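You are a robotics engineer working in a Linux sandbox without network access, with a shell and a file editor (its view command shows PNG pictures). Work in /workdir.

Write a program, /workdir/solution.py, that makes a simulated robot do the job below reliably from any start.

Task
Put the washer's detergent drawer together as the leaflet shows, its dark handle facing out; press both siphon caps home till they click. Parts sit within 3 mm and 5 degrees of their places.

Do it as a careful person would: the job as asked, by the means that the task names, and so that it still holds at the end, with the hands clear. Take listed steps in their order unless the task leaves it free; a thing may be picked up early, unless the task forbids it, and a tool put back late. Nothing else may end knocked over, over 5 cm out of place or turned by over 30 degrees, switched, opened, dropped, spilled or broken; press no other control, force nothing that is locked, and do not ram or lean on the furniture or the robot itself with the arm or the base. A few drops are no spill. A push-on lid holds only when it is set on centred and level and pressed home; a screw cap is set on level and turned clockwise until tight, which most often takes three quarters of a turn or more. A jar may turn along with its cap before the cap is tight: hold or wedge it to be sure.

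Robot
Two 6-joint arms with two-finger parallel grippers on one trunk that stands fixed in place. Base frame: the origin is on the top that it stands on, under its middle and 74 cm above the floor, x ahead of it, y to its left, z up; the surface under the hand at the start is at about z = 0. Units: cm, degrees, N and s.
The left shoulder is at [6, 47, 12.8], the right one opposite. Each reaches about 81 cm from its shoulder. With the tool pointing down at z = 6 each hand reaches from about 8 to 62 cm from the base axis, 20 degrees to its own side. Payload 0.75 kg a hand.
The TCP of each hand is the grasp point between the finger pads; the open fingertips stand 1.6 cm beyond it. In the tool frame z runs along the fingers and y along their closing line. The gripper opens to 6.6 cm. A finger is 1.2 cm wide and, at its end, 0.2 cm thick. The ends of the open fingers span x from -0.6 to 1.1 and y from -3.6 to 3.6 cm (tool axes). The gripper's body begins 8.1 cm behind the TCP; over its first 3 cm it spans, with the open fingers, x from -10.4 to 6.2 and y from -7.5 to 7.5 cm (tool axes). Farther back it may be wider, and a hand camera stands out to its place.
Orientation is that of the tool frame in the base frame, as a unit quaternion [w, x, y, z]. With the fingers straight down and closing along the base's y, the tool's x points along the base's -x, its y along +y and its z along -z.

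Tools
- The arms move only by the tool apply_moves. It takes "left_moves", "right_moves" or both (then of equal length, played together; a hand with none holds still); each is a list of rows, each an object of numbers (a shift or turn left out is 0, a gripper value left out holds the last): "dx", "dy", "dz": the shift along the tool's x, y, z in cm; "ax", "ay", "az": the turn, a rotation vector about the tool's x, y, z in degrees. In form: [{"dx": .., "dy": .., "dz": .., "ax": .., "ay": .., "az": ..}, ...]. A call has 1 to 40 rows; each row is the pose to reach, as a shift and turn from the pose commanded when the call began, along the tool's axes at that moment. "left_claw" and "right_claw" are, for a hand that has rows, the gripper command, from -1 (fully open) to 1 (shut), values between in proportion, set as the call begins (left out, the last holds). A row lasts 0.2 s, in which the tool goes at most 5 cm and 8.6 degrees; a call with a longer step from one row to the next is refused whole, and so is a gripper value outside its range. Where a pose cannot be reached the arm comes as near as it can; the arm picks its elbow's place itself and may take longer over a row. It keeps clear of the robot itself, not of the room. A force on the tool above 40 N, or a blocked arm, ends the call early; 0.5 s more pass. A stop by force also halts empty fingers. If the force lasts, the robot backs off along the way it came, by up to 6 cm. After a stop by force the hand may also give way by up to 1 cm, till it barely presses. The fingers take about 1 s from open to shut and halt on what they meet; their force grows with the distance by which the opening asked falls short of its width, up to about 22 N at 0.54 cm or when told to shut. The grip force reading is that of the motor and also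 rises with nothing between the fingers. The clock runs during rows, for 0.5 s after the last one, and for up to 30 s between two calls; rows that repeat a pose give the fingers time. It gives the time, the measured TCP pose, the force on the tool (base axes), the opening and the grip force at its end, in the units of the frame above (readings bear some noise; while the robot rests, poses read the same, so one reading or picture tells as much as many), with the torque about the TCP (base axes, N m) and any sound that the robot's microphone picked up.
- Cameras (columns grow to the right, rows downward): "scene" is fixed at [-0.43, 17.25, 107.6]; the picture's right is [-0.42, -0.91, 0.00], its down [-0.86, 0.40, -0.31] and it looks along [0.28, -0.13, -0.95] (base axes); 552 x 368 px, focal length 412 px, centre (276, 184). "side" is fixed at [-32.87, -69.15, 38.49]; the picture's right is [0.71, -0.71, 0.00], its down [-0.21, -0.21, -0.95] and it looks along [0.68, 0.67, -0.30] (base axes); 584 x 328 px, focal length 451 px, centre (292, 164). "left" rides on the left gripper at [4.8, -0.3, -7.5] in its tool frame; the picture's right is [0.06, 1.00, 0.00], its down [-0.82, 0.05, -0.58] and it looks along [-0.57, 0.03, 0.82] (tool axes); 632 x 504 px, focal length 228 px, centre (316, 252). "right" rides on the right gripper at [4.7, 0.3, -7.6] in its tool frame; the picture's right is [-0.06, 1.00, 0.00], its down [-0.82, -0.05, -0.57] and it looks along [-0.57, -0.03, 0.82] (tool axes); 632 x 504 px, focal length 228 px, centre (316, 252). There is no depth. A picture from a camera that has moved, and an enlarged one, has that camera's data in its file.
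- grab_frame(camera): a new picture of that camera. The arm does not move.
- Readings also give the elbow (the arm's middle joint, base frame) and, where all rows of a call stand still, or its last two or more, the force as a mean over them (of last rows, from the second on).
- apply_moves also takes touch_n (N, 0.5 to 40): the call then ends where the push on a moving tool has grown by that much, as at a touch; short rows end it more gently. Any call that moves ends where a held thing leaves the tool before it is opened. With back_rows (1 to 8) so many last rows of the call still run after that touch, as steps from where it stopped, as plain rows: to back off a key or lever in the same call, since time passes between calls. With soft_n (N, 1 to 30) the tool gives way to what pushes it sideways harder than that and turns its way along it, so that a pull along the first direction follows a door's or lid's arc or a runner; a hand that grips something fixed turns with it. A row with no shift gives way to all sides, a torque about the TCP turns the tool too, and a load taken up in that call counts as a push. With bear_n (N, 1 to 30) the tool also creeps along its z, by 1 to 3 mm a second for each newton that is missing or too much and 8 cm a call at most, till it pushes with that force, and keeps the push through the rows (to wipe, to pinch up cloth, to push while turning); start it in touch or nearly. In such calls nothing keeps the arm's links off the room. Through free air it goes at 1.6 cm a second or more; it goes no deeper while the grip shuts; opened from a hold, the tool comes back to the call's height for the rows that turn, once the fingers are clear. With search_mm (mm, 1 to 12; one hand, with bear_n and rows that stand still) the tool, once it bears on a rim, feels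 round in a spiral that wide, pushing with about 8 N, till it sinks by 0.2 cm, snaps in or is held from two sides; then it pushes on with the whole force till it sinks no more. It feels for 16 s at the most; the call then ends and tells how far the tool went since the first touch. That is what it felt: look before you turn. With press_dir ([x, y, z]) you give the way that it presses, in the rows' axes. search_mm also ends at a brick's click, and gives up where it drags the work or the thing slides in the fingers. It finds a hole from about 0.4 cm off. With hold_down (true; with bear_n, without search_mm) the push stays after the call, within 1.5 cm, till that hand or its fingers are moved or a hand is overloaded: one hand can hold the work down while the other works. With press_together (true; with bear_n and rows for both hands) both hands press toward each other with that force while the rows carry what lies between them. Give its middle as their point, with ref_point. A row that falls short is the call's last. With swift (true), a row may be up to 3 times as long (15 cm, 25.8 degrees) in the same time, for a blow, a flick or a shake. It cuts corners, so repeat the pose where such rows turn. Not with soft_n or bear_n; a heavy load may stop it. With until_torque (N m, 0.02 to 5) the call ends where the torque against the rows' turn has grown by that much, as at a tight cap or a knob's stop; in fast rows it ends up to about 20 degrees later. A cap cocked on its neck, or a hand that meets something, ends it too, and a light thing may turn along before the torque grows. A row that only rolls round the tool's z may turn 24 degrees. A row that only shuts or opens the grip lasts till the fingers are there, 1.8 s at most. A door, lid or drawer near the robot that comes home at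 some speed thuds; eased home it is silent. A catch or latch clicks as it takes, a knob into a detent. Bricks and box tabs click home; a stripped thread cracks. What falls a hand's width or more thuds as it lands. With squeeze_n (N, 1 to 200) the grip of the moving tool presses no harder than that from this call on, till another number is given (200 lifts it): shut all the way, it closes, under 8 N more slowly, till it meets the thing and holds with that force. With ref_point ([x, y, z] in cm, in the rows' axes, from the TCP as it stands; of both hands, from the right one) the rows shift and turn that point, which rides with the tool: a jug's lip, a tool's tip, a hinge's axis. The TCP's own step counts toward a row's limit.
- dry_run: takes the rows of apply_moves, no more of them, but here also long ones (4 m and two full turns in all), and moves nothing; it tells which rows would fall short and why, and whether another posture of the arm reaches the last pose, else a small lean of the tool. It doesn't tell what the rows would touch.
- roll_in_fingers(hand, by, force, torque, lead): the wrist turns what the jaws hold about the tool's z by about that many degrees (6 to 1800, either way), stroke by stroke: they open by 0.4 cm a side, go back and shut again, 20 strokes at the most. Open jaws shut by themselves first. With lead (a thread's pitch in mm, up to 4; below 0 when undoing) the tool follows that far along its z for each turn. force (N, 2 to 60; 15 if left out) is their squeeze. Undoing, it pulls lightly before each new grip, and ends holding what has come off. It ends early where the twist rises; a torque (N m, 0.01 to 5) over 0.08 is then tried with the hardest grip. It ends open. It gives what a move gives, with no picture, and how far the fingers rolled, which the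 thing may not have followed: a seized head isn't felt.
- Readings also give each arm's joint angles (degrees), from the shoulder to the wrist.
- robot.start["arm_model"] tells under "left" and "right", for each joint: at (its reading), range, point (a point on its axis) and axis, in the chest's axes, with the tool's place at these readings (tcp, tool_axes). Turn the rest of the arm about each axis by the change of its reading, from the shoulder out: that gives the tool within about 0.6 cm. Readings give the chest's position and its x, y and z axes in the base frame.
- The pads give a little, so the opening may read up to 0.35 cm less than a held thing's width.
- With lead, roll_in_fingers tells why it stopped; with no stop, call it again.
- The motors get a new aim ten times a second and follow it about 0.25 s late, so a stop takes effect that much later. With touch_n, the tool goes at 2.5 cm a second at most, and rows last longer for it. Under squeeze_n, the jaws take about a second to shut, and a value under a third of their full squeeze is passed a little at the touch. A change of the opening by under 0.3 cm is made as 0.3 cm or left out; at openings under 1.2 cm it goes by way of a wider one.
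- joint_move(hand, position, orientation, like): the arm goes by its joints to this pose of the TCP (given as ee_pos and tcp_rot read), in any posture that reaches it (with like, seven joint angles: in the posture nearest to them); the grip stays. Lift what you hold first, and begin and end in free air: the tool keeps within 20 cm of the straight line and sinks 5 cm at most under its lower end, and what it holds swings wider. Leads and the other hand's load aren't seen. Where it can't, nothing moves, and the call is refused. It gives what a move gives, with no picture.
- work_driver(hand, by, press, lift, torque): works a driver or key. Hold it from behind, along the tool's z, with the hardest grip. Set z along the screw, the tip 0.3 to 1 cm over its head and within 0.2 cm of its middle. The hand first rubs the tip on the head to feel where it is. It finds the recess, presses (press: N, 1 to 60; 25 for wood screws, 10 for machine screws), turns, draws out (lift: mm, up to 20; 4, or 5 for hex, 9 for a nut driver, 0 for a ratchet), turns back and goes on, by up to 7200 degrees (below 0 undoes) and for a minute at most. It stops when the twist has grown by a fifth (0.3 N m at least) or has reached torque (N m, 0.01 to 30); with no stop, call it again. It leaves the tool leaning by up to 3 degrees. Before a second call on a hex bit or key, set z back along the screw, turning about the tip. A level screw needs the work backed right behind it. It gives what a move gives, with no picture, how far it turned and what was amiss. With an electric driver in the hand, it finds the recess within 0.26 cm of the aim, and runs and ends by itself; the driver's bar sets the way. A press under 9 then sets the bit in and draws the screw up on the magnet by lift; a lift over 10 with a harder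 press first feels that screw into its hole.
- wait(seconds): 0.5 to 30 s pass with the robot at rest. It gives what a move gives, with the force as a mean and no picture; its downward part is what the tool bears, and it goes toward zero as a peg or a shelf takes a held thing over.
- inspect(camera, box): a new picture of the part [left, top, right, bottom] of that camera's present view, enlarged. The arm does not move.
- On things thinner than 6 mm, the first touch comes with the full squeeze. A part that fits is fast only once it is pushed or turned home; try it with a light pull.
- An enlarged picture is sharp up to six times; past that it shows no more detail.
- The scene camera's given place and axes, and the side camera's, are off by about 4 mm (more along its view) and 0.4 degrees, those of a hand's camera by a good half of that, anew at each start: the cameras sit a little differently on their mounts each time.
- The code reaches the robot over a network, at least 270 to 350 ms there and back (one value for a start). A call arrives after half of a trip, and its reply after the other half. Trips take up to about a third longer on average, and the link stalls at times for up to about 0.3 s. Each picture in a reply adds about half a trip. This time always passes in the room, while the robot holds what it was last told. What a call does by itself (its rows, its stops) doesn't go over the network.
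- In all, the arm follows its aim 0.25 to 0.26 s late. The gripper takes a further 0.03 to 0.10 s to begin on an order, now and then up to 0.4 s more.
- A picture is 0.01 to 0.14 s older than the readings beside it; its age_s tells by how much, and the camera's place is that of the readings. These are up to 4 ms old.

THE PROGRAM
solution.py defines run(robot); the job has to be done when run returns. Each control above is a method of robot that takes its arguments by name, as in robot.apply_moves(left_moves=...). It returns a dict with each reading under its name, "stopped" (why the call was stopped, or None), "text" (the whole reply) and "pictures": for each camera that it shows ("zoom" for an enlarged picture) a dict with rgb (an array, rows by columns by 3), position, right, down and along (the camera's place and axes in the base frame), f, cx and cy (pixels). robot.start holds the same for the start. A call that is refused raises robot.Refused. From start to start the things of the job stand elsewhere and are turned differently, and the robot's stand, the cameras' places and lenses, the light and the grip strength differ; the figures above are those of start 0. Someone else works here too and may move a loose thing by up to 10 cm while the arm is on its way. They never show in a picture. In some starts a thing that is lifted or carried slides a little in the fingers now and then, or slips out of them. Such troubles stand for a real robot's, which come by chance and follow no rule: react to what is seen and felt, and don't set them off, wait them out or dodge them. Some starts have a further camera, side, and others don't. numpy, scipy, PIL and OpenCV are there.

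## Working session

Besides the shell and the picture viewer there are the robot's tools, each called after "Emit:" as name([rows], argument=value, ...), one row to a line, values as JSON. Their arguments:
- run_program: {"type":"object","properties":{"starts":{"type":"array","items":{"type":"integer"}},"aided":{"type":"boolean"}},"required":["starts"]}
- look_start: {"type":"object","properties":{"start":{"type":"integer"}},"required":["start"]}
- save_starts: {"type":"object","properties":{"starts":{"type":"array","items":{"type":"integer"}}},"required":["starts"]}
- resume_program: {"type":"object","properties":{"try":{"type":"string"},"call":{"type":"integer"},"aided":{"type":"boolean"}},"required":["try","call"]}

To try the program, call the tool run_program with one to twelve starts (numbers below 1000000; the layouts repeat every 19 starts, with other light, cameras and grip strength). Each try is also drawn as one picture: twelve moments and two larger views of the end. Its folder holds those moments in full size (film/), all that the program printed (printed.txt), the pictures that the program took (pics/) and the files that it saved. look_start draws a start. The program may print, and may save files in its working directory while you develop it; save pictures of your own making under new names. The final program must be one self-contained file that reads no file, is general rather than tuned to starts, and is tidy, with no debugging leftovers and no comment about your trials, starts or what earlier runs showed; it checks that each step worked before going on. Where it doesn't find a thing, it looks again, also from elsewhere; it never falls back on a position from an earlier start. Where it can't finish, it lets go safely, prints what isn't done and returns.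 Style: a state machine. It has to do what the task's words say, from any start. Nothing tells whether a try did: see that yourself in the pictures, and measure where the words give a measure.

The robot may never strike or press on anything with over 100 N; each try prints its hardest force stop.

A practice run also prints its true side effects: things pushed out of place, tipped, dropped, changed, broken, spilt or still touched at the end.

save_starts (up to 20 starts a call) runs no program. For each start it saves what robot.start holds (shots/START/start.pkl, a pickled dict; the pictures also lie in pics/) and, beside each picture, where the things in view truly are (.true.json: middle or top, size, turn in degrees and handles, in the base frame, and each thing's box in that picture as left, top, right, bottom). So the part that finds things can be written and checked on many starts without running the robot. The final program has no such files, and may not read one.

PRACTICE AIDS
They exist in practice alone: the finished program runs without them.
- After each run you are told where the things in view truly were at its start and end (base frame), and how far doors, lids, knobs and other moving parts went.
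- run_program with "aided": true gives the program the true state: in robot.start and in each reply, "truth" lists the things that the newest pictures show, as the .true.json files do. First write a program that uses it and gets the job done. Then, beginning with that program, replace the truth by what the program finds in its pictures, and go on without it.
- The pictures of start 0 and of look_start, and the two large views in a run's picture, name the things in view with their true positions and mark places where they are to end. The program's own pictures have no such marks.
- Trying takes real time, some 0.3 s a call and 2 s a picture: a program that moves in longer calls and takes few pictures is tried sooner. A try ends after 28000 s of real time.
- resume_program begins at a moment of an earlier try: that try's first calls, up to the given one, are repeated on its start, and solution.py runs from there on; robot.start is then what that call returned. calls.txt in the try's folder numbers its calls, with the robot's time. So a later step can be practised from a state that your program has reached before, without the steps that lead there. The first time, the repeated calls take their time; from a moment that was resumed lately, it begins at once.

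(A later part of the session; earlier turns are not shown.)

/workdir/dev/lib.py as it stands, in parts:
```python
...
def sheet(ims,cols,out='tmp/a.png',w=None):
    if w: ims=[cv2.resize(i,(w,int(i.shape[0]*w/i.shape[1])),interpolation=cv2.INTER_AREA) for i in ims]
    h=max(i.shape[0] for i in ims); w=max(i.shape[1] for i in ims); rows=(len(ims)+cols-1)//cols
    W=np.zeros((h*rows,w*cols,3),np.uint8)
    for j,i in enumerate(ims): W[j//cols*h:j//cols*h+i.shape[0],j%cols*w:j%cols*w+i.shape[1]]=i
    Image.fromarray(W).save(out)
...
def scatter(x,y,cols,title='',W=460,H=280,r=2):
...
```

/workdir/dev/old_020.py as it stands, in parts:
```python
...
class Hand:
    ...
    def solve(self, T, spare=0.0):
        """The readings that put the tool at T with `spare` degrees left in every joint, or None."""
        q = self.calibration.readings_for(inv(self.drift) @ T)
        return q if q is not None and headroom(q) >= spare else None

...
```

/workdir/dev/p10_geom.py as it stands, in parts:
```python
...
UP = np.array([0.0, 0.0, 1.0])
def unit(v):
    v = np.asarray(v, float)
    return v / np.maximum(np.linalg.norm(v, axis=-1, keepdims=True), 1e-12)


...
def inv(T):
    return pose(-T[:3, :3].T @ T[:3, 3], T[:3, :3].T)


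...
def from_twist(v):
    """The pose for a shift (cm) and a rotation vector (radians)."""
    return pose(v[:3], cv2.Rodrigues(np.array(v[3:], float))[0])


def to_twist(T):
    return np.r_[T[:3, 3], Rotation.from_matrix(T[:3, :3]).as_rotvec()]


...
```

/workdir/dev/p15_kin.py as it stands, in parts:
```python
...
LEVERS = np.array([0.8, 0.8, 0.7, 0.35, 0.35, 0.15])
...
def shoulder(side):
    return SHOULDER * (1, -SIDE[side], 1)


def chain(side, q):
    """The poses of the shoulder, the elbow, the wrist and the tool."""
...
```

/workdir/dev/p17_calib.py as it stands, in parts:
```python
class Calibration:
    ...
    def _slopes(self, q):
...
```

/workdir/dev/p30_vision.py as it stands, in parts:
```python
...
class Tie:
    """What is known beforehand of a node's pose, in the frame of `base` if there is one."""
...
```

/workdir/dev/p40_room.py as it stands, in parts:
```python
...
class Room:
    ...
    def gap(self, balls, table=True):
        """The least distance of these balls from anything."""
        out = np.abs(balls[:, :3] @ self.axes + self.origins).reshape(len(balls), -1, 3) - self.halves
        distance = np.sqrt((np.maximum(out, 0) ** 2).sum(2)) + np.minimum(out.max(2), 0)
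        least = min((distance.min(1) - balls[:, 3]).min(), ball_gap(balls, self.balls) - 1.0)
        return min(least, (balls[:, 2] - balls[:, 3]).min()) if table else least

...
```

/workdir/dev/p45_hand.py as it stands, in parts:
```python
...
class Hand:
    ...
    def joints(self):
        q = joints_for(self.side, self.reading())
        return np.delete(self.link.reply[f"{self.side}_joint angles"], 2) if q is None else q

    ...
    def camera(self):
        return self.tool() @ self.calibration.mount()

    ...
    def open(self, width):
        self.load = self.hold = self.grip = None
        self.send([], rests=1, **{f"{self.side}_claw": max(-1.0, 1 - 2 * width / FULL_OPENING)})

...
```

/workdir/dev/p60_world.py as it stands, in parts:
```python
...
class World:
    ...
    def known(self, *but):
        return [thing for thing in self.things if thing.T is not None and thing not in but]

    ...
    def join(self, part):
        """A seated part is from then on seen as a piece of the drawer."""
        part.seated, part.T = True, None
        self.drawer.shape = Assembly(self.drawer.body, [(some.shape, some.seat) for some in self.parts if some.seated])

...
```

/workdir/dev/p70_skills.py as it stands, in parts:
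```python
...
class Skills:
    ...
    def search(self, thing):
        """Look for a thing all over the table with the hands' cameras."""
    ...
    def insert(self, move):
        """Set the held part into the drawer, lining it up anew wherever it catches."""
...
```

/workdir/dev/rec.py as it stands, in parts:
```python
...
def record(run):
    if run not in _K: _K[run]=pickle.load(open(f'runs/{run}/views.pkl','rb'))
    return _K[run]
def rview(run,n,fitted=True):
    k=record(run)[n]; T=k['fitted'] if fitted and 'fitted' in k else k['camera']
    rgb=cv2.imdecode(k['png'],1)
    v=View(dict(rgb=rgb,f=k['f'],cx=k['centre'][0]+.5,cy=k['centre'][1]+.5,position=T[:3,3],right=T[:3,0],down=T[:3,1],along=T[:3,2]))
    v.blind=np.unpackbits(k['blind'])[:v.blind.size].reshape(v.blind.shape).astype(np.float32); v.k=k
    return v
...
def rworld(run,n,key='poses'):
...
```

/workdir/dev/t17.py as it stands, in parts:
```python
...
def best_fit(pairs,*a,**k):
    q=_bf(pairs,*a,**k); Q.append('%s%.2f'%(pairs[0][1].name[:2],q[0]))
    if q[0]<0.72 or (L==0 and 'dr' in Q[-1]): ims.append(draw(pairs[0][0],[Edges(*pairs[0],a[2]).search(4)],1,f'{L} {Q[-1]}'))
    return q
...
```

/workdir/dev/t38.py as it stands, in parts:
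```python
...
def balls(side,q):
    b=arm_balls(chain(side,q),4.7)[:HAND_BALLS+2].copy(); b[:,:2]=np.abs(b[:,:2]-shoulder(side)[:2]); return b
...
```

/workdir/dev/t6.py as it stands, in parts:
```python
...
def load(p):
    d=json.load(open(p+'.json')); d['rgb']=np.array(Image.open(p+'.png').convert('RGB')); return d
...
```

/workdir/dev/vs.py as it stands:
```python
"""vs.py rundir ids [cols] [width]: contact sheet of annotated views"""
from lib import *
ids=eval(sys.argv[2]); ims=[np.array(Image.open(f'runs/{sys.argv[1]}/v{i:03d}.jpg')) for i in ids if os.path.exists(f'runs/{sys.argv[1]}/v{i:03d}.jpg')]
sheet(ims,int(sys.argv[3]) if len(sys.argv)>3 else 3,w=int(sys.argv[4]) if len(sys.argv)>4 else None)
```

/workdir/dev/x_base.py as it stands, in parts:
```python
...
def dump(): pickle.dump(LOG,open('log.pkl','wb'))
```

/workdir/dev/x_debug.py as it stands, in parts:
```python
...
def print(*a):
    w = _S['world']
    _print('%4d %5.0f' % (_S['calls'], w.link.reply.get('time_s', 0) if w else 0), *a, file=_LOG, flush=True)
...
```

```bash
cd /workdir; cat dev/p30_vision.py dev/p35_find.py
```

```text
# ----------------------------------------------------------------------------
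# Seeing: shapes are fitted to the edges in pictures
# ----------------------------------------------------------------------------

def ramp(x, low, high):
    return np.clip((x - low) / (high - low), 0.0, 1.0)


def likeness(rgb, colour):
    """How much each pixel looks like a paint, from 0 to 1."""
    r, g, b = np.moveaxis(np.log(rgb + 8.0), -1, 0)
    if colour == "blue":
        return ramp(b - r, 0.14, 0.36) * ramp(b - g, 0.08, 0.24)
    if colour == "green":
        return ramp(g - r, 0.08, 0.26) * ramp(g - b, 0.12, 0.36)
    if colour == "yellow":
        return ramp(g - b, 0.5, 0.9) * ramp(r - g, 0.36, 0.24) * ramp(r - g, -0.1, -0.02)
    neutral = ramp(r - b, 0.54, 0.32) * ramp(r - b, -0.5, -0.3) * ramp(g - r, 0.25, 0.12)
    if colour == "white":
        return neutral * ramp(g, math.log(50), math.log(80))
    if colour == "grey":
        return neutral * ramp(g, math.log(28), math.log(40))
    if colour == "dark":
        return ramp(rgb.max(-1), 50, 30)
    return np.ones_like(r)


def white_balance(rgb):
    """The gains that make the brightest things in a picture neutral."""
    pixels = rgb.reshape(-1, 3).astype(np.float32)
    brightness = pixels.sum(1)
    low, high = np.percentile(brightness, (94, 98))
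    white = pixels[(brightness >= low) & (brightness <= high)].mean(0)
    return np.clip(white[1] / white, 0.8, 1.25)


def told_pose(picture):
    u, _, vt = np.linalg.svd(np.array([picture[k] for k in ("right", "down", "along")]).T)
    return pose(picture["position"], u @ vt)


class View:
    """A picture; `camera` is the node of the camera that took it."""

    def __init__(self, picture, camera=None, gains=1.0):
        self.rgb = picture["rgb"].astype(np.float32) * gains
        self.f, self.centre = picture["f"], np.array([picture["cx"], picture["cy"]]) - 0.5
        self.told = told_pose(picture)
        self.camera = camera or Node(self.told)
        self.size = np.array(self.rgb.shape[1::-1])
        self.soft = cv2.GaussianBlur(self.rgb, (0, 0), 0.7)
        self.blind = np.zeros(self.rgb.shape[:2], np.float32)

    def project(self, in_camera):
        return self.f * in_camera[..., :2] / np.maximum(in_camera[..., 2:], 0.5) + self.centre

    def pixels(self, points):
        return self.project(carry(inv(self.camera.T), points))

    def rays(self, pixels):
        flat = (np.asarray(pixels, float) - self.centre) / self.f
        return np.concatenate([flat, np.ones_like(flat[..., :1])], -1) @ self.camera.T[:3, :3].T

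    def on_level(self, pixels, z):
        """Where the rays through pixels cross the height z."""
        rays, eye = self.rays(pixels), self.camera.T[:3, 3]
        return eye + rays * (z - eye[2]) / np.minimum(rays[..., 2:], -1e-3)

    def sample(self, image, pixels, outside=0):
        grid = pixels.reshape(len(pixels), -1, 2).astype(np.float32)
        values = cv2.remap(image, grid, None, cv2.INTER_LINEAR, borderValue=(outside,) * 3)
        return values.reshape(pixels.shape[:-1] + image.shape[2:])

    def cover(self, clouds):
        """A mask of the outlines around clouds of points."""
        mask = np.zeros_like(self.blind)
        for points in clouds:
            c = carry(inv(self.camera.T), points)
            if c[:, 2].min() > 1.0:
                hull = cv2.convexHull(np.clip(self.project(c), -2e4, 2e4).round().astype(np.int32))
                cv2.fillConvexPoly(mask, hull, 1.0)
        return mask


class Edges:
    """The edges of a part that a view should show, and where it shows such edges."""

    def __init__(self, view, part, others=()):
        self.view, self.part = view, part
        to_camera = inv(view.camera.T) @ part.T
        eye = inv(to_camera)[:3, 3]
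        p, tangent, out, kind, colour = part.shape.outline(eye)
        c = carry(to_camera, p)
        u = view.project(c)
        along = view.project(carry(to_camera, p + 0.01 * tangent)) - u
        stretch = np.linalg.norm(along, axis=1) / 0.01 * c[:, 2] / view.f
        n = unit(along[:, ::-1] * (1, -1))
        n *= np.sign(((view.project(carry(to_camera, p + 0.01 * out)) - u) * n).sum(1))[:, None]
        keep = (c[:, 2] > 2) & (u > 3).all(1) & (u < view.size - 4).all(1) & (stretch > 0.25)
        keep &= part.shape.hit(eye, p) > 1 - 0.12 / np.maximum(c[:, 2], 1)
        for other in others:
            if other is not part:
                to_other = inv(other.T) @ part.T
                keep &= other.shape.hit(carry(to_other, eye), carry(to_other, p)) > 1
        self.p, self.u, self.n, self.kind, self.colour = (v[keep] for v in (p, u, n, kind, colour))
        self.scale = view.f / c[keep, 2]
        beyond = view.rays(self.u + self.n * np.maximum(2.5, 0.08 * self.scale)[:, None]) @ part.T[:3, :3]
        self.alone = np.isinf(part.shape.hit(eye, eye + beyond)) & (self.kind == 0)

    def search(self, reach, most=4):
        """Look `reach` pixels to each side of every point and keep the best few edges."""
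        self.reach, reach = reach, max(reach, 4)
        if not len(self.p):
            self.found, self.weight, self.open = np.zeros((0, most)), np.zeros((0, most)), np.zeros(0, bool)
            return self
        view, pad = self.view, 3
        s = np.arange(-math.ceil(reach) - pad, math.ceil(reach) + pad + 1.0)
        line = self.u[:, None] + s[None, :, None] * self.n[:, None]
        side = self.n[:, None, ::-1] * (1, -1)
        rgb = sum(view.sample(view.soft, line + k * side) for k in (-1.5, 0, 1.5)) / 3
        hidden = view.sample(view.blind, line, outside=1) > 0.05
        hidden |= view.sample(np.zeros_like(view.blind), line, outside=1) > 0.05
        slope = np.gradient(rgb, axis=1)
        fall = -slope.mean(2)
        inner, outer = np.roll(rgb, 2, 1), np.roll(rgb, -2, 1)
        inside, outside = np.zeros((2,) + fall.shape)
        for colour in set(self.colour):
            rows = self.colour == colour
            inside[rows], outside[rows] = likeness(inner[rows], colour), likeness(outer[rows], colour)
        strength = np.sqrt((slope ** 2).mean(2))
        white, line_mark = (self.colour == "white")[:, None], (self.colour == "line")[:, None]
        plain = white | (self.colour == "grey")[:, None]
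        crease, alone = (self.kind == 1)[:, None], self.alone[:, None]
        fits = np.where(crease, fall > 0, 1.0) * inside
        fits = np.where(white & ~crease, np.maximum((fall > 0) * np.maximum(inside, 0.35), alone * (1 - outside) * inside), fits)
        fits = np.where(~plain & (alone | (self.kind == 2)[:, None]), np.clip(2 * (inside - outside), 0, 1), fits)
        fits = np.where(line_mark, (fall < 0) * likeness(outer, "white"), fits)
        left, right = np.roll(strength, 1, 1), np.roll(strength, -1, 1)
        peak = (strength >= left) & (strength > right) & ~(hidden | np.roll(hidden, 2, 1) | np.roll(hidden, -2, 1))
        contrast = strength / (rgb.mean(2) + 40)
        weight = peak * fits * ramp(contrast, 0.006, 0.05)
        weight[:, :pad] = weight[:, -pad:] = 0
        offset = s + 0.5 * (left - right) / np.minimum(left - 2 * strength + right, -1e-6)
        best = np.argsort(-weight * (1 + contrast), axis=1)[:, :most]
        self.found, self.weight = np.take_along_axis(offset, best, 1), np.take_along_axis(weight, best, 1)
        near = slice(len(s) // 2 - 2, len(s) // 2 + 3)
        self.open = ~hidden[:, near].any(1) & (rgb[:, near].max((1, 2)) > 35)
        return self

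    def misfit(self):
        """For the present poses: pixels to each edge found, and their slopes for part and camera."""
        to_camera = inv(self.view.camera.T) @ self.part.T
        c = carry(to_camera, self.p)
        moved = ((self.view.project(c) - self.u) * self.n).sum(1)
        g = np.c_[self.n, -(self.n * c[:, :2]).sum(1) / c[:, 2]] * (self.view.f / c[:, 2:])
        h = g @ to_camera[:3, :3]
        return self.found - moved[:, None], np.c_[h, np.cross(self.p, h)], -np.c_[g, np.cross(c, g)]

    def sharpness(self):
        """The spread, in pixels, of well-fitted edges."""
        return np.hypot(0.6, 0.02 * self.scale)

    def support(self):
        """For the points that can be seen: how surely each lies on an edge, and the way that it tells a shift."""
        miss, by_part, _ = self.misfit()
        sure = (np.minimum(2 * self.weight, 1) * (np.abs(miss) < 2 * self.sharpness()[:, None])).max(1)
        return sure[self.open], (by_part[:, :3] @ self.part.T[:3, :3].T / self.scale[:, None])[self.open]


class Tie:
    """What is known beforehand of a node's pose, in the frame of `base` if there is one."""

    def __init__(self, node, cm, degrees, T=None, base=None):
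        self.node, self.base = node, base
        self.T = T if T is not None else node.T.copy() if base is None else inv(base.T) @ node.T
        self.sigma = np.r_[np.broadcast_to(cm, 3), np.radians(np.broadcast_to(degrees, 3))]


def relax(edges, ties, nodes, narrowing, rounds=3):
    """Move the nodes so that the edges fit; returns the covariance of their poses."""
    slot = {id(node): slice(6 * i, 6 * i + 6) for i, node in enumerate(nodes)}

    def add(blocks, wanted, weight):
        J = np.zeros((len(wanted), len(b)))
        for node, part in blocks:
            if id(node) in slot:
                J[:, slot[id(node)]] = part
        H[:] += J.T @ (J * weight[:, None])
        b[:] += J.T @ (wanted * weight)

    for _ in range(rounds):
        H, b = 1e-6 * np.eye(6 * len(nodes)), np.zeros(6 * len(nodes))
        for e in edges:
            if len(e.p):
                miss, by_part, by_camera = e.misfit()
                sigma = np.maximum(e.reach / narrowing, e.sharpness())
                share = e.weight * np.exp(-0.5 * (miss / sigma[:, None]) ** 2)
                total = share.sum(1)
                wanted = (share * miss).sum(1) / np.maximum(total, 1e-9)
                weight = 0.25 * total / (total + 0.2) / sigma ** 2
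                add([(e.part, by_part), (e.view.camera, by_camera)], wanted, weight)
        for tie in ties:
            now = tie.node.T if tie.base is None else inv(tie.base.T) @ tie.node.T
            blocks = [(tie.node, np.eye(6)), (tie.base, -adjoint(inv(now)))]
            add(blocks, -to_twist(inv(tie.T) @ now), tie.sigma ** -2.0)
        step = np.linalg.solve(H, b)
        for node in nodes:
            node.T = node.T @ from_twist(step[slot[id(node)]])
    return np.linalg.inv(H)


def fit(pairs, ties, others, reach):
    """Fit the tied nodes to (view, part) pairs, from `reach` cm off down to a fraction of a pixel."""
    nodes = [tie.node for tie in ties]
    pixels = np.array([reach * view.f / np.linalg.norm(part.middle() - view.camera.T[:3, 3]) for view, part in pairs])
    while True:
        edges = [Edges(view, part, others).search(max(size, 3)) for (view, part), size in zip(pairs, pixels)]
        for narrowing in (2, 3, 4):
            covariance = relax(edges, ties, nodes, narrowing)
        if pixels.max() <= 4:
            return edges, covariance
        pixels = pixels / 2.8
# ----------------------------------------------------------------------------
# Finding a thing that rests on the table
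# ----------------------------------------------------------------------------

TABLE = np.array([[-12.0, -60.0], [75.0, 62.0]])
BAD_FIT, UNTOLD, GOOD_FIT = 0.3, 0.4, 0.55


@functools.lru_cache(maxsize=None)
def probes(thing):
    """For a thing at rest: points within it, and pairs of points beside it of which one always shows what is behind."""
    shape, rng = thing.body, np.random.default_rng(0)
    sizes = np.sort(shape.boxes[:, 1] - shape.boxes[:, 0])
    areas = sizes[:, 1] * sizes[:, 2]
    boxes = shape.boxes[rng.choice(len(areas), 300, p=areas / areas.sum())]
    spread = rng.uniform(0.1, 0.9, (300, 3)) if shape.rods else rng.beta(0.35, 0.35, (300, 3))
    inner = carry(thing.rest, boxes[:, 0] + (boxes[:, 1] - boxes[:, 0]) * spread)
    upright = int(np.argmax(np.abs(thing.rest[2, :3]) / np.ptp(shape.bounds, axis=0)))
    pairs = []
    for along, across in itertools.permutations([i for i in range(3) if i != upright]):
        low, high = shape.bounds[:, along]
        for t, side in itertools.product(np.linspace(0.05, 0.95, 3 + int((high - low) / 3)), (0, 1)):
            pair = shape.bounds.copy()
            pair[:, along], pair[:, across] = low + t * (high - low), shape.bounds[side, across] + (1.4 * side - 0.7)
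            pairs.append(pair)
    # Higher up, a wall may be behind the thing.
    pairs = carry(thing.rest, pairs)
    return inner[inner[:, 2] < 11][:100], pairs[pairs[:, 0, 2] < 11]


def resting(thing, place):
    """The pose of a thing at (x, y, yaw)."""
    return shift(*place[:2]) @ turn("z", place[2]) @ thing.rest


def place_of(thing, T):
    level = T @ inv(thing.rest)
    return np.r_[level[:2, 3], yaw_of(level)]


class Silhouette:
    """Rates places (x, y, yaw) of a thing by how well its paint fills its outline in a view."""

    def __init__(self, view, thing, others):
        self.view, self.thing = view, thing
        clouds = [carry(other.T, other.shape.corners) for other in others if other is not thing]
        self.unsure = np.maximum(view.blind, view.cover(clouds)) > 0
        self.paint = likeness(view.soft, thing.shape.colour).astype(np.float32)
        self.inner = np.where(self.unsure, np.float32(0.5), self.paint)
        self.outer = np.where(self.unsure, np.float32(0.25), self.paint)

    def _values(self, image, outside, places, points):
        c, s = np.cos(np.radians(places[:, 2:])), np.sin(np.radians(places[:, 2:]))
        x, y, z = points.reshape(-1, 3).T
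        moved = np.stack([places[:, :1] + c * x - s * y, places[:, 1:2] + s * x + c * y, 0 * c + z], -1)
        return self.view.sample(image, self.view.pixels(moved), outside).reshape(len(places), *points.shape[:-1])

    def rate(self, places):
        inner, pairs = probes(self.thing)
        return np.concatenate([self._values(self.inner, 0.5, some, inner).mean(1)
                               - self._values(self.outer, 0.25, some, pairs).min(2).mean(1)
                               for some in np.array_split(places, 1 + len(places) // 4000)])

    def guesses(self, count=3):
        """The poses that rate best, from different spots."""
        inner, rng = probes(self.thing)[0], np.random.default_rng(0)
        middle, radius = inner.mean(0), np.ptp(inner[:, :2], axis=0).max() / 2
        cell = float(np.clip(np.ptp(inner[:, :2], axis=0).min() / 8, 0.5, 2.0))
        seeds = self.view.on_level(np.argwhere((self.paint > 0.4) & ~self.unsure)[:, ::-1], middle[2])[:, :2]
        seeds = np.unique(np.round(seeds[((seeds > TABLE[0]) & (seeds < TABLE[1])).all(1)] / cell), axis=0) * cell
        if not len(seeds):
            return []
        step = min(15.0, math.degrees(1.5 * cell / radius))
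        places = np.concatenate([np.c_[seeds - carry(turn("z", yaw), middle)[:2], np.full(len(seeds), yaw)]
                                 for yaw in np.arange(*self.thing.yaws, step)])
        rates, found = self.rate(places), []
        for _ in range(count):
            best = places[rates.argmax()]
            rates[np.linalg.norm(places[:, :2] - best[:2], axis=1) < 3.0] = -1
            for spread in (1.0, 0.7, 0.5, 0.3, 0.15):
                near = np.r_[[best], best + spread * rng.normal(size=(200, 3)) * (cell, cell, step)]
                best = near[self.rate(near).argmax()]
            found.append((self.rate(best[None])[0], resting(self.thing, best)))
        return [T for rate, T in sorted(found, key=lambda item: -item[0]) if rate > 0.35]


def table_tie(thing, cm=2.0, degrees=15.0):
    """The tie of a thing that rests on the table: it can slide and turn, but hardly tilt."""
    upright = np.abs(thing.T[2, :3]) > 0.8
    return Tie(thing, np.where(upright, 0.03, cm), np.where(upright, degrees, 0.3))


def soundness(edges):
    """How well edges bear a fit out, from 0 to 1: on the whole, and for the shift that they tell worst.

    With few points to go by it stays near UNTOLD. One view need not tell the height.
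    """
    supports = [e.support() for e in edges]
    sure, ways = (np.concatenate(c) for c in zip(*supports))
    ways = ways[:, :2 if len(edges) == 1 else 3]
    prior = 3 * np.eye(ways.shape[1])
    seen, fitting = ways.T @ ways + prior, ways.T @ (ways * sure[:, None]) + UNTOLD * prior
    worst = np.linalg.eigvals(np.linalg.solve(seen, fitting)).real.min()
    return float(np.mean([(some.sum() + 10 * UNTOLD) / (len(some) + 10) for some, _ in supports]) + worst) / 2


def best_fit(pairs, starts, make_ties, others, reach, enough=1.0, loyal=False):
    """Fit from each start, a list of (node, pose), till one is sound `enough`; keeps the best and rates it.

    If `loyal`, the first start is given up only for a fit that is clearly better.
    """
    results = []
    for count, start in enumerate(starts):
        for node, T in start:
            node.T = T
        ties = make_ties()
        edges, covariance = fit(pairs, ties, others, reach)
        quality = soundness(edges)
        if not (loyal and results) or quality > max(GOOD_FIT + 0.05, results[0][0] + 0.1):
            results.append((quality, covariance, [(tie.node, tie.node.T) for tie in ties]))
        if max(result[0] for result in results) > enough - 0.005 * count:
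            break
    quality, covariance, poses = max(results, key=lambda result: result[0])
    for node, T in poses:
        node.T = T
    return quality, covariance


def refit(views, thing, others):
    """Fit a thing on the table, which may have slid a little, and the hands' cameras that see it."""
    cameras = [(view.camera, view.camera.T) for view in views]
    level = turn("z", place_of(thing, thing.T)[2])
    slides = [(0, 0)] + [(far * x, far * y) for far in (0.6, 1.3, 2.2) for x, y in ((1, 0), (-1, 0), (0, 1), (0, -1))]
    starts = [cameras + [(thing, pose(carry(level, (*slide, 0))) @ thing.T)] for slide in slides]
    return best_fit([(view, thing) for view in views], starts,
                    lambda: [Tie(view.camera, 0.2, 0.25) for view in views] + [table_tie(thing, 0.5, 5)],
                    others, 0.7, 0.8, loyal=True)[0]


def held_tie(part, hold, base=None):
    """The tie of a part between flat fingers: it can slide and turn along them, but not across."""
    across = np.abs(hold.T[:3, 1]) > 0.8
    return Tie(part, np.where(across, 0.03, 0.3), np.where(across, 4, 0.2), base=base)


def refit_held(views, part, tool, hold, others):
    """Fit a part that may have slid or turned between the fingertips of a tool."""
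    slips = itertools.product((0, 0.8, -0.8, 1.6, -1.6), (0, 0.7, -0.7, 1.4), (0, 8, -8, 17, -17, 28, -28, 40, -40))
    slips = sorted(slips, key=lambda slip: abs(slip[0]) + abs(slip[1]) + abs(slip[2]) / 22)[:70]
    tips = tool @ shift(z=FINGERTIP - 0.4)
    starts = [[(part, tips @ shift(x=x, z=z) @ turn("y", angle) @ inv(tips) @ part.T)] for x, z, angle in slips]
    return best_fit([(view, part) for view in views], starts, lambda: [held_tie(part, hold)], others, 0.6, 0.75, True)[0]


def refit_seated(views, part, others):
    """Fit a part that should be in its seat, but may stand higher or ride up at one side."""
    rises = [shift(z=z) for z in (0, 0.7, 1.4, 2.2)]
    rises += [pose(foot) @ from_twist([0, 0, 0, *np.cross(UP, foot) * rise / (2 * foot @ foot)]) @ pose(-foot)
              for rise in (0.8, 1.6) for foot in part.feet if foot @ foot > 1.5]
    starts = [[(part, part.T @ rise)] for rise in rises]
    return best_fit([(view, part) for view in views], starts, lambda: [Tie(part, (0.06, 0.06, 0.2), (0.6, 0.6, 0.3))],
                    others, 0.4, 0.7, True)[0]


def facing(view, part, others):
    """1 if the part lies the way round it is thought to, -1 if the other way, and 0 if the view does not tell."""
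    for sign, T in ((1, part.T), (-1, part.T @ part.face.backward)):
        eye = view.camera.T[:3, 3]
        if unit(carry(inv(T), eye) - part.face.spots.mean(0)) @ part.face.normal < 0.35:
            continue
        levels = []
        for points in (carry(T, part.face.spots), carry(T, part.face.ground)):
            pixels = view.pixels(points)[None]
            seen = (view.sample(view.blind, pixels, outside=1)[0] < 0.05) & in_sight(eye, points, others, part)
            levels.append(np.median(view.sample(view.soft, pixels)[0].max(1)[seen]) if seen.mean() > 0.4 else np.nan)
        ratio = levels[0] / levels[1]
        return sign if ratio < 0.62 else -sign if ratio > 0.8 else 0
    return 0


def in_sight(eye, points, things, but=None):
    """Which points no thing hides from an eye."""
    seen = np.ones(len(points), bool)
    for thing in things:
        if thing is not but:
            seen &= thing.shape.hit(carry(inv(thing.T), eye), carry(inv(thing.T), points)) > 1
    return seen
```

```bash
cd /workdir; cat dev/p20_shapes.py dev/p17_calib.py
```

```text
# ----------------------------------------------------------------------------
# Shapes of the parts
# ----------------------------------------------------------------------------

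def block(x0, x1, y0, y1, z0, z1):
    return np.array([[x0, y0, z0], [x1, y1, z1]], float)


def slab(x, y, size_x, size_y, z0, z1):
    return block(x - size_x / 2, x + size_x / 2, y - size_y / 2, y + size_y / 2, z0, z1)


BEVEL = 0.04


class Shape:
    """A part of one colour, made of blocks and upright rods, with points along its edges.

    `blocks` give edges except within `blanks`, `hiders` only hide what is behind them,
    `rods` are (x, y, radius, z0, z1) and `marks` are (block, face normal, colour) patches.
    """

    def __init__(self, colour, blocks=(), hiders=(), rods=(), marks=(), blanks=(), step=0.25):
        self.colour, self.rods, self.step, self.blanks = colour, list(rods), step, list(blanks)
        self.solid = np.array(list(blocks) + list(hiders)).reshape(-1, 2, 3)
        self.boxes = np.array(list(self.solid) + [slab(x, y, 2 * r, 2 * r, a, b) for x, y, r, a, b in rods])
        self.bounds = np.array([self.boxes[:, 0].min(0), self.boxes[:, 1].max(0)])
        self.middle = self.bounds.mean(0)
        rims = [[x + r * math.cos(a), y + r * math.sin(a), z] for x, y, r, *ends in rods for z in ends
                for a in np.arange(8) * math.pi / 4]
        self.corners = np.array([c for box in self.solid for c in itertools.product(*box.T)] + rims)
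        found = [self._block_edges(b) for b in blocks] + [self._mark_edges(*m) for m in marks]
        found = [edge for edges in found for edge in edges]
        self.edges = [np.concatenate(c) for c in zip(*found)] if found else None

    def _line(self, box, axis, corner):
        count = max(2, round((box[1, axis] - box[0, axis]) / self.step))
        points = np.tile(corner, (count, 1))
        points[:, axis] = box[0, axis] + (np.arange(count) + 0.5) / count * (box[1, axis] - box[0, axis])
        return points

    def _filled(self, points):
        p, boxes = points[:, None], np.array(list(self.solid) + self.blanks)
        return ((p > boxes[:, 0]) & (p < boxes[:, 1])).all(2).any(1)

    def _block_edges(self, box):
        """Per outer edge: points, the normals of its two faces, and no mark colour."""
        for a, b, c in ((0, 1, 2), (1, 2, 0), (2, 0, 1)):
            for sb, sc in itertools.product((0, 1), (0, 1)):
                corner = np.zeros(3)
                corner[b], corner[c] = box[sb, b], box[sc, c]
                n1, n2 = np.eye(3)[b] * (2 * sb - 1), np.eye(3)[c] * (2 * sc - 1)
                p = self._line(box, a, corner)
                p = p[~(self._filled(p + 0.02 * (n1 - n2)) | self._filled(p + 0.02 * (n2 - n1)))]
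                yield p, np.tile(n1, (len(p), 1)), np.tile(n2, (len(p), 1)), np.full(len(p), "", "U6")

    def _mark_edges(self, box, normal, colour):
        """Per side of a patch: points, its normal, the way out of it, and its colour."""
        c = int(np.argmax(np.abs(normal)))
        for a, b in itertools.permutations([i for i in range(3) if i != c]):
            if box[1, a] - box[0, a] < 0.5:
                continue
            for sb in (0, 1):
                corner = np.zeros(3)
                corner[b], corner[c] = box[sb, b], box[int(normal[c] > 0), c]
                p = self._line(box, a, corner)
                out = np.eye(3)[b] * (2 * sb - 1)
                yield p, np.tile(normal, (len(p), 1)), np.tile(out, (len(p), 1)), np.full(len(p), colour, "U6")

    def outline(self, eye):
        """Edges facing an eye: points, tangents, ways outward, kinds and colours.

        The kind is 0 at an outline, 1 at a crease under a top face and 2 at a mark.
        """
        found = []
        if self.edges is not None:
            p, n1, n2, mark = self.edges
            ray = unit(eye - p)
            f1, f2 = (ray * n1).sum(1), (ray * n2).sum(1)
            is_mark = mark != ""
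            crease = (np.minimum(f1, f2) > 0) & ~is_mark
            swap = np.where(crease, n2[:, 2] > 0.5, (f2 > f1) & ~is_mark)
            face, out = np.where(swap[:, None], n2, n1), np.where(swap[:, None], n1, n2)
            facing = np.where(swap, f2, f1)
            keep = (facing > 0.1) & ~(crease & ((face[:, 2] < 0.5) | (np.minimum(f1, f2) < 0.08)))
            kind = np.where(is_mark, 2, crease.astype(int))
            colour = np.where(is_mark, mark, self.colour)
            found.append([v[keep] for v in (p, np.cross(n1, n2), out, kind, colour)])
        for rod in self.rods:
            p, tangent, out = self._rod_outline(rod, eye)
            found.append([p, tangent, out, np.zeros(len(p), int), np.full(len(p), self.colour, "U6")])
        return [np.concatenate(c) for c in zip(*found)]

    def _rod_outline(self, rod, eye):
        x, y, r, z0, z1 = rod
        axis = np.array([x, y, 0.0])
        away = eye - axis
        heading = math.atan2(away[1], away[0])
        half = math.acos(min(1.0, r / max(math.hypot(away[0], away[1]), 1e-6)))
        # Seen at a glancing angle, the side shines and shows no paint.
        glancing, pieces = abs(unit(away - (z0 + z1) / 2 * UP)[2]) > 0.93, []
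        heights = np.arange(z0 + 0.3, z1 - 0.25, self.step / 2)
        for a in (heading - half, heading + half) if not glancing else ():
            out = np.tile([math.cos(a), math.sin(a), 0.0], (len(heights), 1))
            pieces.append((axis + r * out + heights[:, None] * UP, np.tile(UP, (len(heights), 1)), out))
        a = np.arange(0, 2 * math.pi, self.step / 2 / r)
        radial = np.c_[np.cos(a), np.sin(a), 0 * a]
        for z, sign in ((z0, -1), (z1, 1)):
            p = axis + r * radial + z * UP
            side_seen, end_seen = ((eye - p) * radial).sum(1) > 0, sign * (eye[2] - z) > 0
            keep = (side_seen != end_seen) & (end_seen or not glancing)
            out = unit(radial + sign * UP)
            pieces.append(((p - BEVEL * out)[keep], np.cross(UP, radial)[keep], out[keep]))
        return [np.concatenate(c) for c in zip(*pieces)]

    def hit(self, eye, points):
        """How far toward each point, as a fraction of the way, a ray from the eye meets the shape."""
        ray = points - eye
        ray = np.where(np.abs(ray) < 1e-9, 1e-9, ray)
        first = np.full(len(points), np.inf)
        for lo, hi in self.solid:
            a, b = (lo - eye) / ray, (hi - eye) / ray
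            enter, leave = np.minimum(a, b).max(1), np.maximum(a, b).min(1)
            first = np.where((enter < leave) & (enter > 0), np.minimum(first, enter), first)
        for x, y, r, z0, z1 in self.rods:
            e = eye[:2] - (x, y)
            qa, qb = (ray[:, :2] ** 2).sum(1), ray[:, :2] @ e
            root = np.sqrt(np.maximum(qb ** 2 - qa * (e @ e - (r - 0.03) ** 2), 0))
            a, b = (z0 + 0.05 - eye[2]) / ray[:, 2], (z1 - 0.05 - eye[2]) / ray[:, 2]
            enter = np.maximum((-qb - root) / qa, np.minimum(a, b))
            leave = np.minimum((-qb + root) / qa, np.maximum(a, b))
            first = np.where((enter < leave) & (enter > 0), np.minimum(first, enter), first)
        return first

    def contains(self, points):
        p = points[:, None]
        return ((p > self.solid[:, 0]) & (p < self.solid[:, 1])).all(2).any(1)


class Assembly:
    """A body with other shapes fixed to it, each at a pose that is square to the body."""

    def __init__(self, body, fixed):
        self.colour, self.members = body.colour, [(body, np.eye(4))] + fixed
        self.boxes = np.concatenate([np.sort(carry(T, shape.boxes), 1) for shape, T in self.members])
        self.corners = np.concatenate([carry(T, shape.corners) for shape, T in self.members])
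        self.bounds, self.middle = np.array([self.corners.min(0), self.corners.max(0)]), body.middle

    def outline(self, eye):
        found = []
        for shape, T in self.members:
            p, tangent, out, kind, colour = shape.outline(carry(inv(T), eye))
            p, keep = carry(T, p), np.ones(len(p), bool)
            for other, place in self.members:
                if other is not shape:
                    keep &= ~other.contains(carry(inv(place), p))
            found.append([v[keep] for v in (p, tangent @ T[:3, :3].T, out @ T[:3, :3].T, kind, colour)])
        return [np.concatenate(c) for c in zip(*found)]

    def hit(self, eye, points):
        return np.min([shape.hit(carry(inv(T), eye), carry(inv(T), points)) for shape, T in self.members], 0)
class Calibration:
    """How an arm truly stands for given readings: offsets of its joints, base and camera."""

    PRIOR = np.r_[np.full(6, 2.5), 0.7, 0.7, 0.3, np.full(3, 0.22), np.radians(np.full(3, 0.25))]
    NOISE = np.r_[np.full(3, 0.1), np.radians(np.full(3, 0.17))]

    def __init__(self, side, mount):
        self.side, self.told_mount = side, mount
        self.offsets, self.covariance = np.zeros(15), np.diag(self.PRIOR ** 2)
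        self.sightings = []

    def is_done(self):
        return len(self.sightings) >= 5

    def mount(self):
        return self.told_mount @ from_twist(self.offsets[9:])

    def links(self, q):
        return [shift(*self.offsets[6:9]) @ T for T in chain(self.side, q + self.offsets[:6])]

    def camera(self, q):
        return self.links(q)[3] @ self.mount()

    def readings_for(self, T):
        q = joints_for(self.side, shift(*-self.offsets[6:9]) @ T)
        return None if q is None else q - self.offsets[:6]

    def _slopes(self, q):
        back, kept = inv(self.camera(q)), self.offsets
        columns = []
        for nudge in 1e-4 * np.eye(len(kept)):
            self.offsets = kept + nudge
            columns.append(to_twist(back @ self.camera(q)) / 1e-4)
        self.offsets = kept
        return np.array(columns).T

    def doubt(self, q):
        """The covariance of the camera's pose at these readings."""
        J = self._slopes(q)
        return J @ self.covariance @ J.T + np.diag(self.NOISE ** 2)

    def learn(self, q, camera, covariance):
        """Take in where the camera was found to be at these readings."""
        self.sightings.append((q, camera, np.linalg.inv(covariance + np.diag(self.NOISE ** 2))))
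        for _ in range(2):
            H, b = np.diag(self.PRIOR ** -2.0), -self.offsets / self.PRIOR ** 2
            for joints, seen, weight in self.sightings:
                J = self._slopes(joints)
                H, b = H + J.T @ weight @ J, b + J.T @ weight @ to_twist(inv(self.camera(joints)) @ seen)
            self.covariance = np.linalg.inv(H)
            self.offsets = self.offsets + self.covariance @ b
```

```bash
cd /workdir; cat > dev/slides.py <<'E'
import glob,re,sys
import numpy as np
for f in sorted(sum([glob.glob(f'runs/{r}_*/log.txt') for r in sys.argv[1:]],[])):
    out=[];last=None;name='';n=0
    for l in open(f):
        m=re.search(r'TAKE \w+ (.*?) (left|right) cost',l)
        if m: name=m[1]; n+=1
        m=re.search(r'take opening .* slip \[(.*?)\]',l)
        if m: last=np.array(m[1].replace('|',' ').split(),float); k=0
        m=re.search(r'observe .* grip \[(.*?)\]',l)
        if m and last is not None:
            g=np.array(m[1].replace('|',' ').split(),float); d=g-last
            if np.linalg.norm(d[:3])>0.35 or abs(d[4])>5: out.append('%s#%d@%s(%.1f %.1f %.0f)'%(name.split()[0][:4]+name.split()[-1][0],k,l.split()[0],d[0],d[2],d[4]))
            last=g;k+=1
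        if 'Setback' in l and 'left the tool' in l: out.append('DROP '+name)
    print(f.split('/')[1],n,' '.join(out))
E
python dev/slides.py 021 022 024; python dev/vs.py 024_start62 "169,170" 2 700
```

```text
021_start0 11 greec#2@175(-0.2 -0.4 0) leftd#0@356(-0.1 0.5 0) gateg#2@420(-0.3 -0.3 1)
021_start1 0 
021_start13 10 gateg#3@343(-0.3 -0.4 8) gateg#0@383(-0.3 0.4 3) gateg#12@503(-0.7 0.7 18)
021_start2 7 
021_start3 7 gateg#4@354(0.3 -0.2 1) gateg#7@386(-0.4 0.3 0)
021_start4 7 greec#9@260(1.5 0.6 -10) righd#2@309(0.3 0.7 -10) righd#3@327(1.0 -1.0 -3) righd#4@331(1.7 0.5 -11) righd#5@340(-0.6 0.7 17) righd#6@344(0.2 0.9 -18) righd#7@355(-0.3 -1.8 2) righd#8@360(-0.8 0.6 -0) righd#9@385(-0.8 -1.0 -9)
021_start5 10 leftd#0@279(0.0 -0.8 -0) gateg#3@347(-0.4 -0.4 -2) bleai#2@461(0.0 -0.5 -1)
021_start7 11 gateg#0@326(0.2 0.6 -1) gateg#6@385(-0.3 -0.3 -2) fascf#2@599(0.4 0.2 -2) fascf#5@630(0.1 -0.3 -0)
022_start1 11 
022_start10 12 fascf#1@474(-0.2 0.4 -0)
022_start13 11 bleai#3@414(-0.5 0.1 6) bleai#4@418(0.2 -0.2 -6)
022_start18 12 
022_start2 13 righd#0@198(-0.2 0.3 -0) gateg#0@284(-0.3 0.3 1)
022_start3 11 
022_start4 10 leftd#0@244(-0.2 0.4 0)
022_start8 5 
024_start57 10 gateg#7@379(0.3 -1.2 -1) softi#0@408(-0.1 -0.6 -1)
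024_start59 13 
024_start62 11 DROP green cap gateg#0@333(-0.1 -0.4 0) gateg#1@337(0.1 0.6 1) DROP fascia
024_start63 10 bleai#0@425(0.1 -0.7 -2)
024_start64 10 gateg#0@280(-0.3 0.3 1)
024_start65 12 bleai#0@468(-0.3 -0.5 -1) fascf#0@530(0.4 0.0 -0)
024_start66 9 righd#0@193(-0.1 -0.5 -1) bleai#0@397(0.4 -0.5 -5) fascf#0@476(-0.3 -0.4 -1)
024_start67 13 fascf#1@531(-0.3 0.2 0)
024_start68 9 leftd#0@261(0.1 -0.3 -1) softi#0@351(0.1 0.4 -0) fascf#0@465(-0.4 0.3 0)
024_start69 10 
024_start71 10 bluec#0@77(-0.1 0.2 -7) bluec#4@107(0.0 -0.2 8) bluec#5@111(-0.1 0.2 -8)
024_start75 13 gateg#0@378(0.1 0.3 0) bleai#3@521(0.1 -0.3 -0)
```

View /workdir/tmp/a.png

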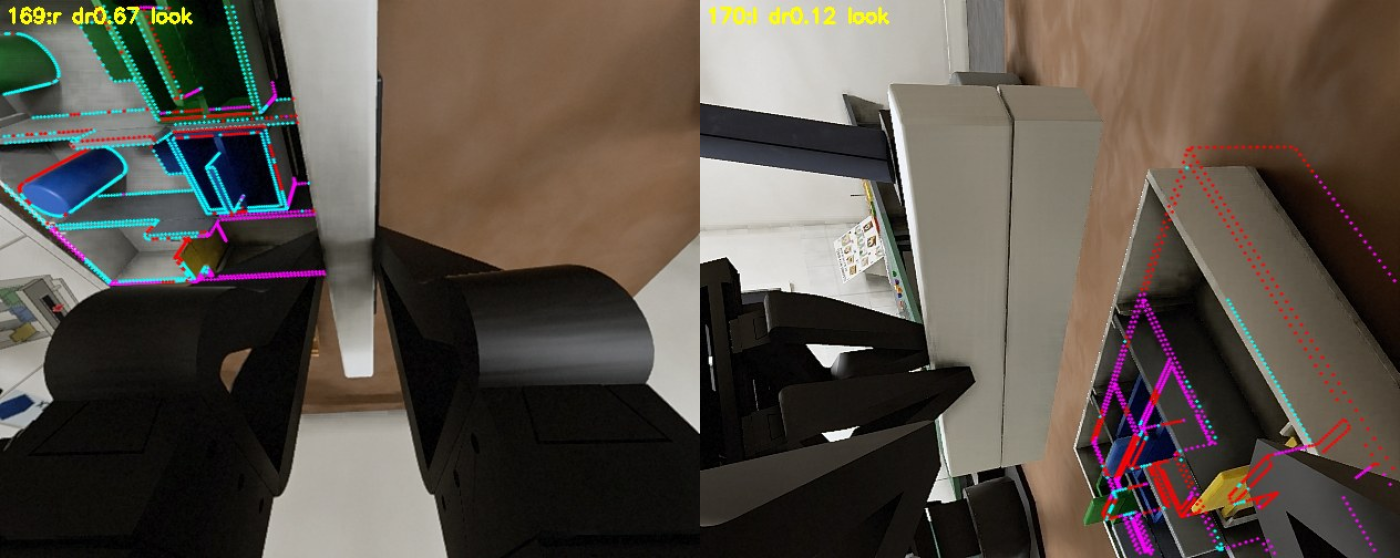

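```bash
cd /workdir; ls runs/024_start62/film; sed -n '486,494p' runs/024_start62/calls.txt | cut -c1-200; python - <<'E'
import sys; sys.path.insert(0,'dev')
from rec import *
A=pickle.load(open('runs/024_start62/arm.pkl','rb'))
for a in A:
    if 484<=a[0]<=496: print(a[0],a[1],a[2].round(1),(a[3]-a[2]).round(2),a[4])
k=record('024_start62')[170]; print(k['camera'].round(2),k['q'],k['tools'][0].round(2), k['f']); print(to_twist(inv(k['camera'])@k['fitted']))
E
```

```text
00_0s.png
01_57s.png
02_112s.png
03_174s.png
04_279s.png
05_392s.png
06_600s.png
07_736s.png
08_856s.png
09_1015s.png
10_1118s.png
11_1194s.png
486 1000.0 s apply_moves
487 1001.0 s apply_moves
488 1007.4 s apply_moves
489 1010.2 s apply_moves
490 1010.6 s grab_frame
491 1011.1 s inspect
492 1014.7 s apply_moves
493 1019.6 s apply_moves
494 1020.9 s apply_moves
484 right [ 53.2 -12.6 126.8   2.2  53.4 -17.7] [ 0.01  1.39  0.86  0.33 -0.17 -0.34] 10
485 right [ 65.8  27.1  68.9   1.3  72.2 -15.3] [-0.21  0.23  1.04  0.08 -0.34  0.01] 25
486 right [ 67.3  31.9  62.    1.2  74.5 -15. ] [-0.1   0.76  0.28  0.04  0.41 -0.04] 5
487 left [ -2.7 -30.3 109.    0.4 100.4  -3.4] [-0.36  0.6   0.27  0.18  0.05 -0.11] 1
488 left [ 19.3  34.3  60.5  44.8 113.9 -25.9] [-0.33  0.14  1.08 -0.43 -0.43 -0.  ] 25
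489 left [ 26.4  55.   45.   59.  118.2 -33.1] [-0.19  0.03  1.52 -0.58 -0.64 -0.33] 10
492 left [ 26.4  55.   45.   59.  118.2 -33.1] [-0.17 -0.01  1.56 -0.57 -0.76 -0.38] 1
493 left [ 23.1  64.1  24.5  63.9 126.3 -22.8] [ 0.22  0.11  1.83 -0.61 -0.48 -0.65] 20
494 right [ 67.3  31.9  62.    1.2  74.5 -15. ] [-0.01  0.93  0.4   0.04  0.12 -0.12] 2
495 left [  6.1   2.   80.1  22.1 109.3  -9.7] [ 0.12  1.71  0.18  0.04 -0.07 -0.32] 25
496 left [ -2.7 -30.3 109.    0.4 100.6  -3. ] [-0.2   0.93  0.11  0.3   0.08 -0.25] 15
[[ 0.35  0.84 -0.41 45.03]
 [ 0.14 -0.48 -0.86 19.21]
 [-0.93  0.24 -0.29 14.38]
 [ 0.    0.    0.    1.  ]] [array([ 26.19,  55.06,  46.47,  58.44, 117.56, -33.42]), array([ 67.33,  32.75,  62.27,   1.28,  74.78, -15.09])] [[-0.43  0.37 -0.82 40.87]
 [ 0.9   0.09 -0.43 11.82]
 [-0.09 -0.92 -0.37 11.55]
 [ 0.    0.    0.    1.  ]] 437.6
[-0.   -0.06  0.32 -0.    0.    0.  ]
```

```bash
cd /workdir; cat > dev/t39.py <<'E'
from rec import *
import pickle
run,n=sys.argv[1],int(sys.argv[2])
w=rworld(run,n); v=rview(run,n,False); told=v.camera.T; rng=np.random.default_rng(0)
starts=[[(v.camera,told@from_twist(rng.normal(size=6)*(1,1,1,.06,.06,.06)))] for _ in range(40)]
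q,c=best_fit([(v,w.drawer)],starts,lambda:[Tie(v.camera,2,5)],w.known(),2.4,0.85)
t=to_twist(inv(told)@v.camera.T); print(q,t[:3].round(2),np.degrees(t[3:]).round(1),'world',(v.camera.T[:3,3]-told[:3,3]).round(2),(told[:3,:3]@np.degrees(t[3:])).round(1))
h=w.hands[0]; J=h.calibration._slopes(h.joints())[:,:6]; W=np.diag([1,1,1,20,20,20.]); print(np.linalg.solve(J,t).round(1))
for j in range(6):
    a=(W@J[:,j])@(W@t)/((W@J[:,j])**2).sum(); print(j,round(a,1),np.linalg.norm(W@(t-a*J[:,j])).round(2))
room=w.room(); b=h.balls(); print([round(room.gap(b[i:i+1]),1) for i in range(28,len(b))])
E
python dev/t39.py 024_start62 170
```

```text
0.8421701853142703 [ 1.13 -0.45 -0.14] [-0.1  0.2  0.7] world [ 0.08  0.5  -1.11] [-0.2 -0.7 -0.1]
[-0.5 -0.1  2.1 -1.5 -1.  -2.8]
0 -0.5 1.17
1 1.0 0.85
2 1.2 1.09
3 -1.4 1.12
4 -0.4 1.23
5 -1.2 1.17
[np.float64(14.7), np.float64(12.4), np.float64(9.8), np.float64(7.4), np.float64(5.4), np.float64(14.9), np.float64(12.9), np.float64(10.4), np.float64(8.2), np.float64(6.5), np.float64(10.2), np.float64(6.4), np.float64(5.2), np.float64(7.8), np.float64(7.8), np.float64(5.7), np.float64(3.2), np.float64(18.2), np.float64(17.4), np.float64(16.7), np.float64(15.9), np.float64(11.6), np.float64(7.4), np.float64(8.7), np.float64(13.6), np.float64(18.0), np.float64(19.6)]
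```

View /workdir/runs/024_start62/film/09_1015s.png

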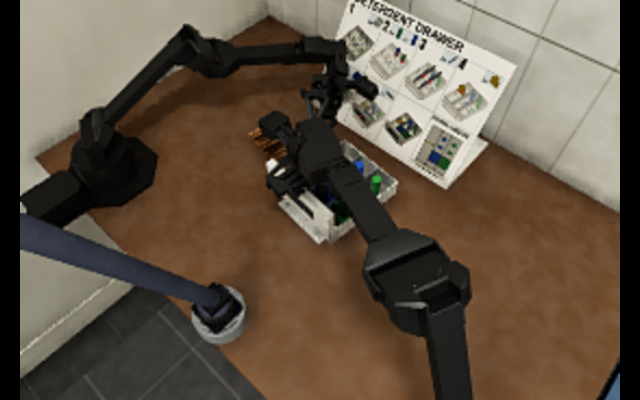

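```bash
cd /workdir; cat > dev/t40.py <<'E'
from rec import *
R=[]
for d in sorted(glob.glob('runs/02[24]_*')):
    K=pickle.load(open(d+'/views.pkl','rb')); last={}
    for n,k in K.items():
        if k['name']=='scene' or 'fitted' not in k or k['call']<50: continue
        i=int(k['name']=='right'); q=k['q'][i]
        if i in last and np.abs(q-last[i])@LEVERS<25: last[i]=q; continue
        last[i]=q
        e=k['fitted'][:3,3]-k['camera'][:3,3]; L=chain(k['name'],q); s=shoulder(k['name'])
        r=unit((L[2][:3,3]-s)*(1,1,0)); rot=k['camera'][:3,:3]@to_twist(inv(k['camera'])@k['fitted'])[3:]
        R.append([np.linalg.norm((L[2][:3,3]-s)[:2]),e[2],e@r,e@np.cross(UP,r),np.degrees(rot@np.cross(UP,r)),q[2],q[4],int(d.split('start')[1]),k['loads'][1-i] is not None])
R=np.array(R); pickle.dump(R,open('tmp/R.pkl','wb'))
col=[(255,0,0) if r[8] else (0,0,255) for r in R]
sheet([scatter(R[:,0],R[:,j],col,t,W=620,H=380) for j,t in ((1,'z err vs wrist reach'),(2,'radial'),(3,'tangential'),(4,'pitch err'))],2)
print(len(R))
E
python dev/t40.py
```

```text
630
```

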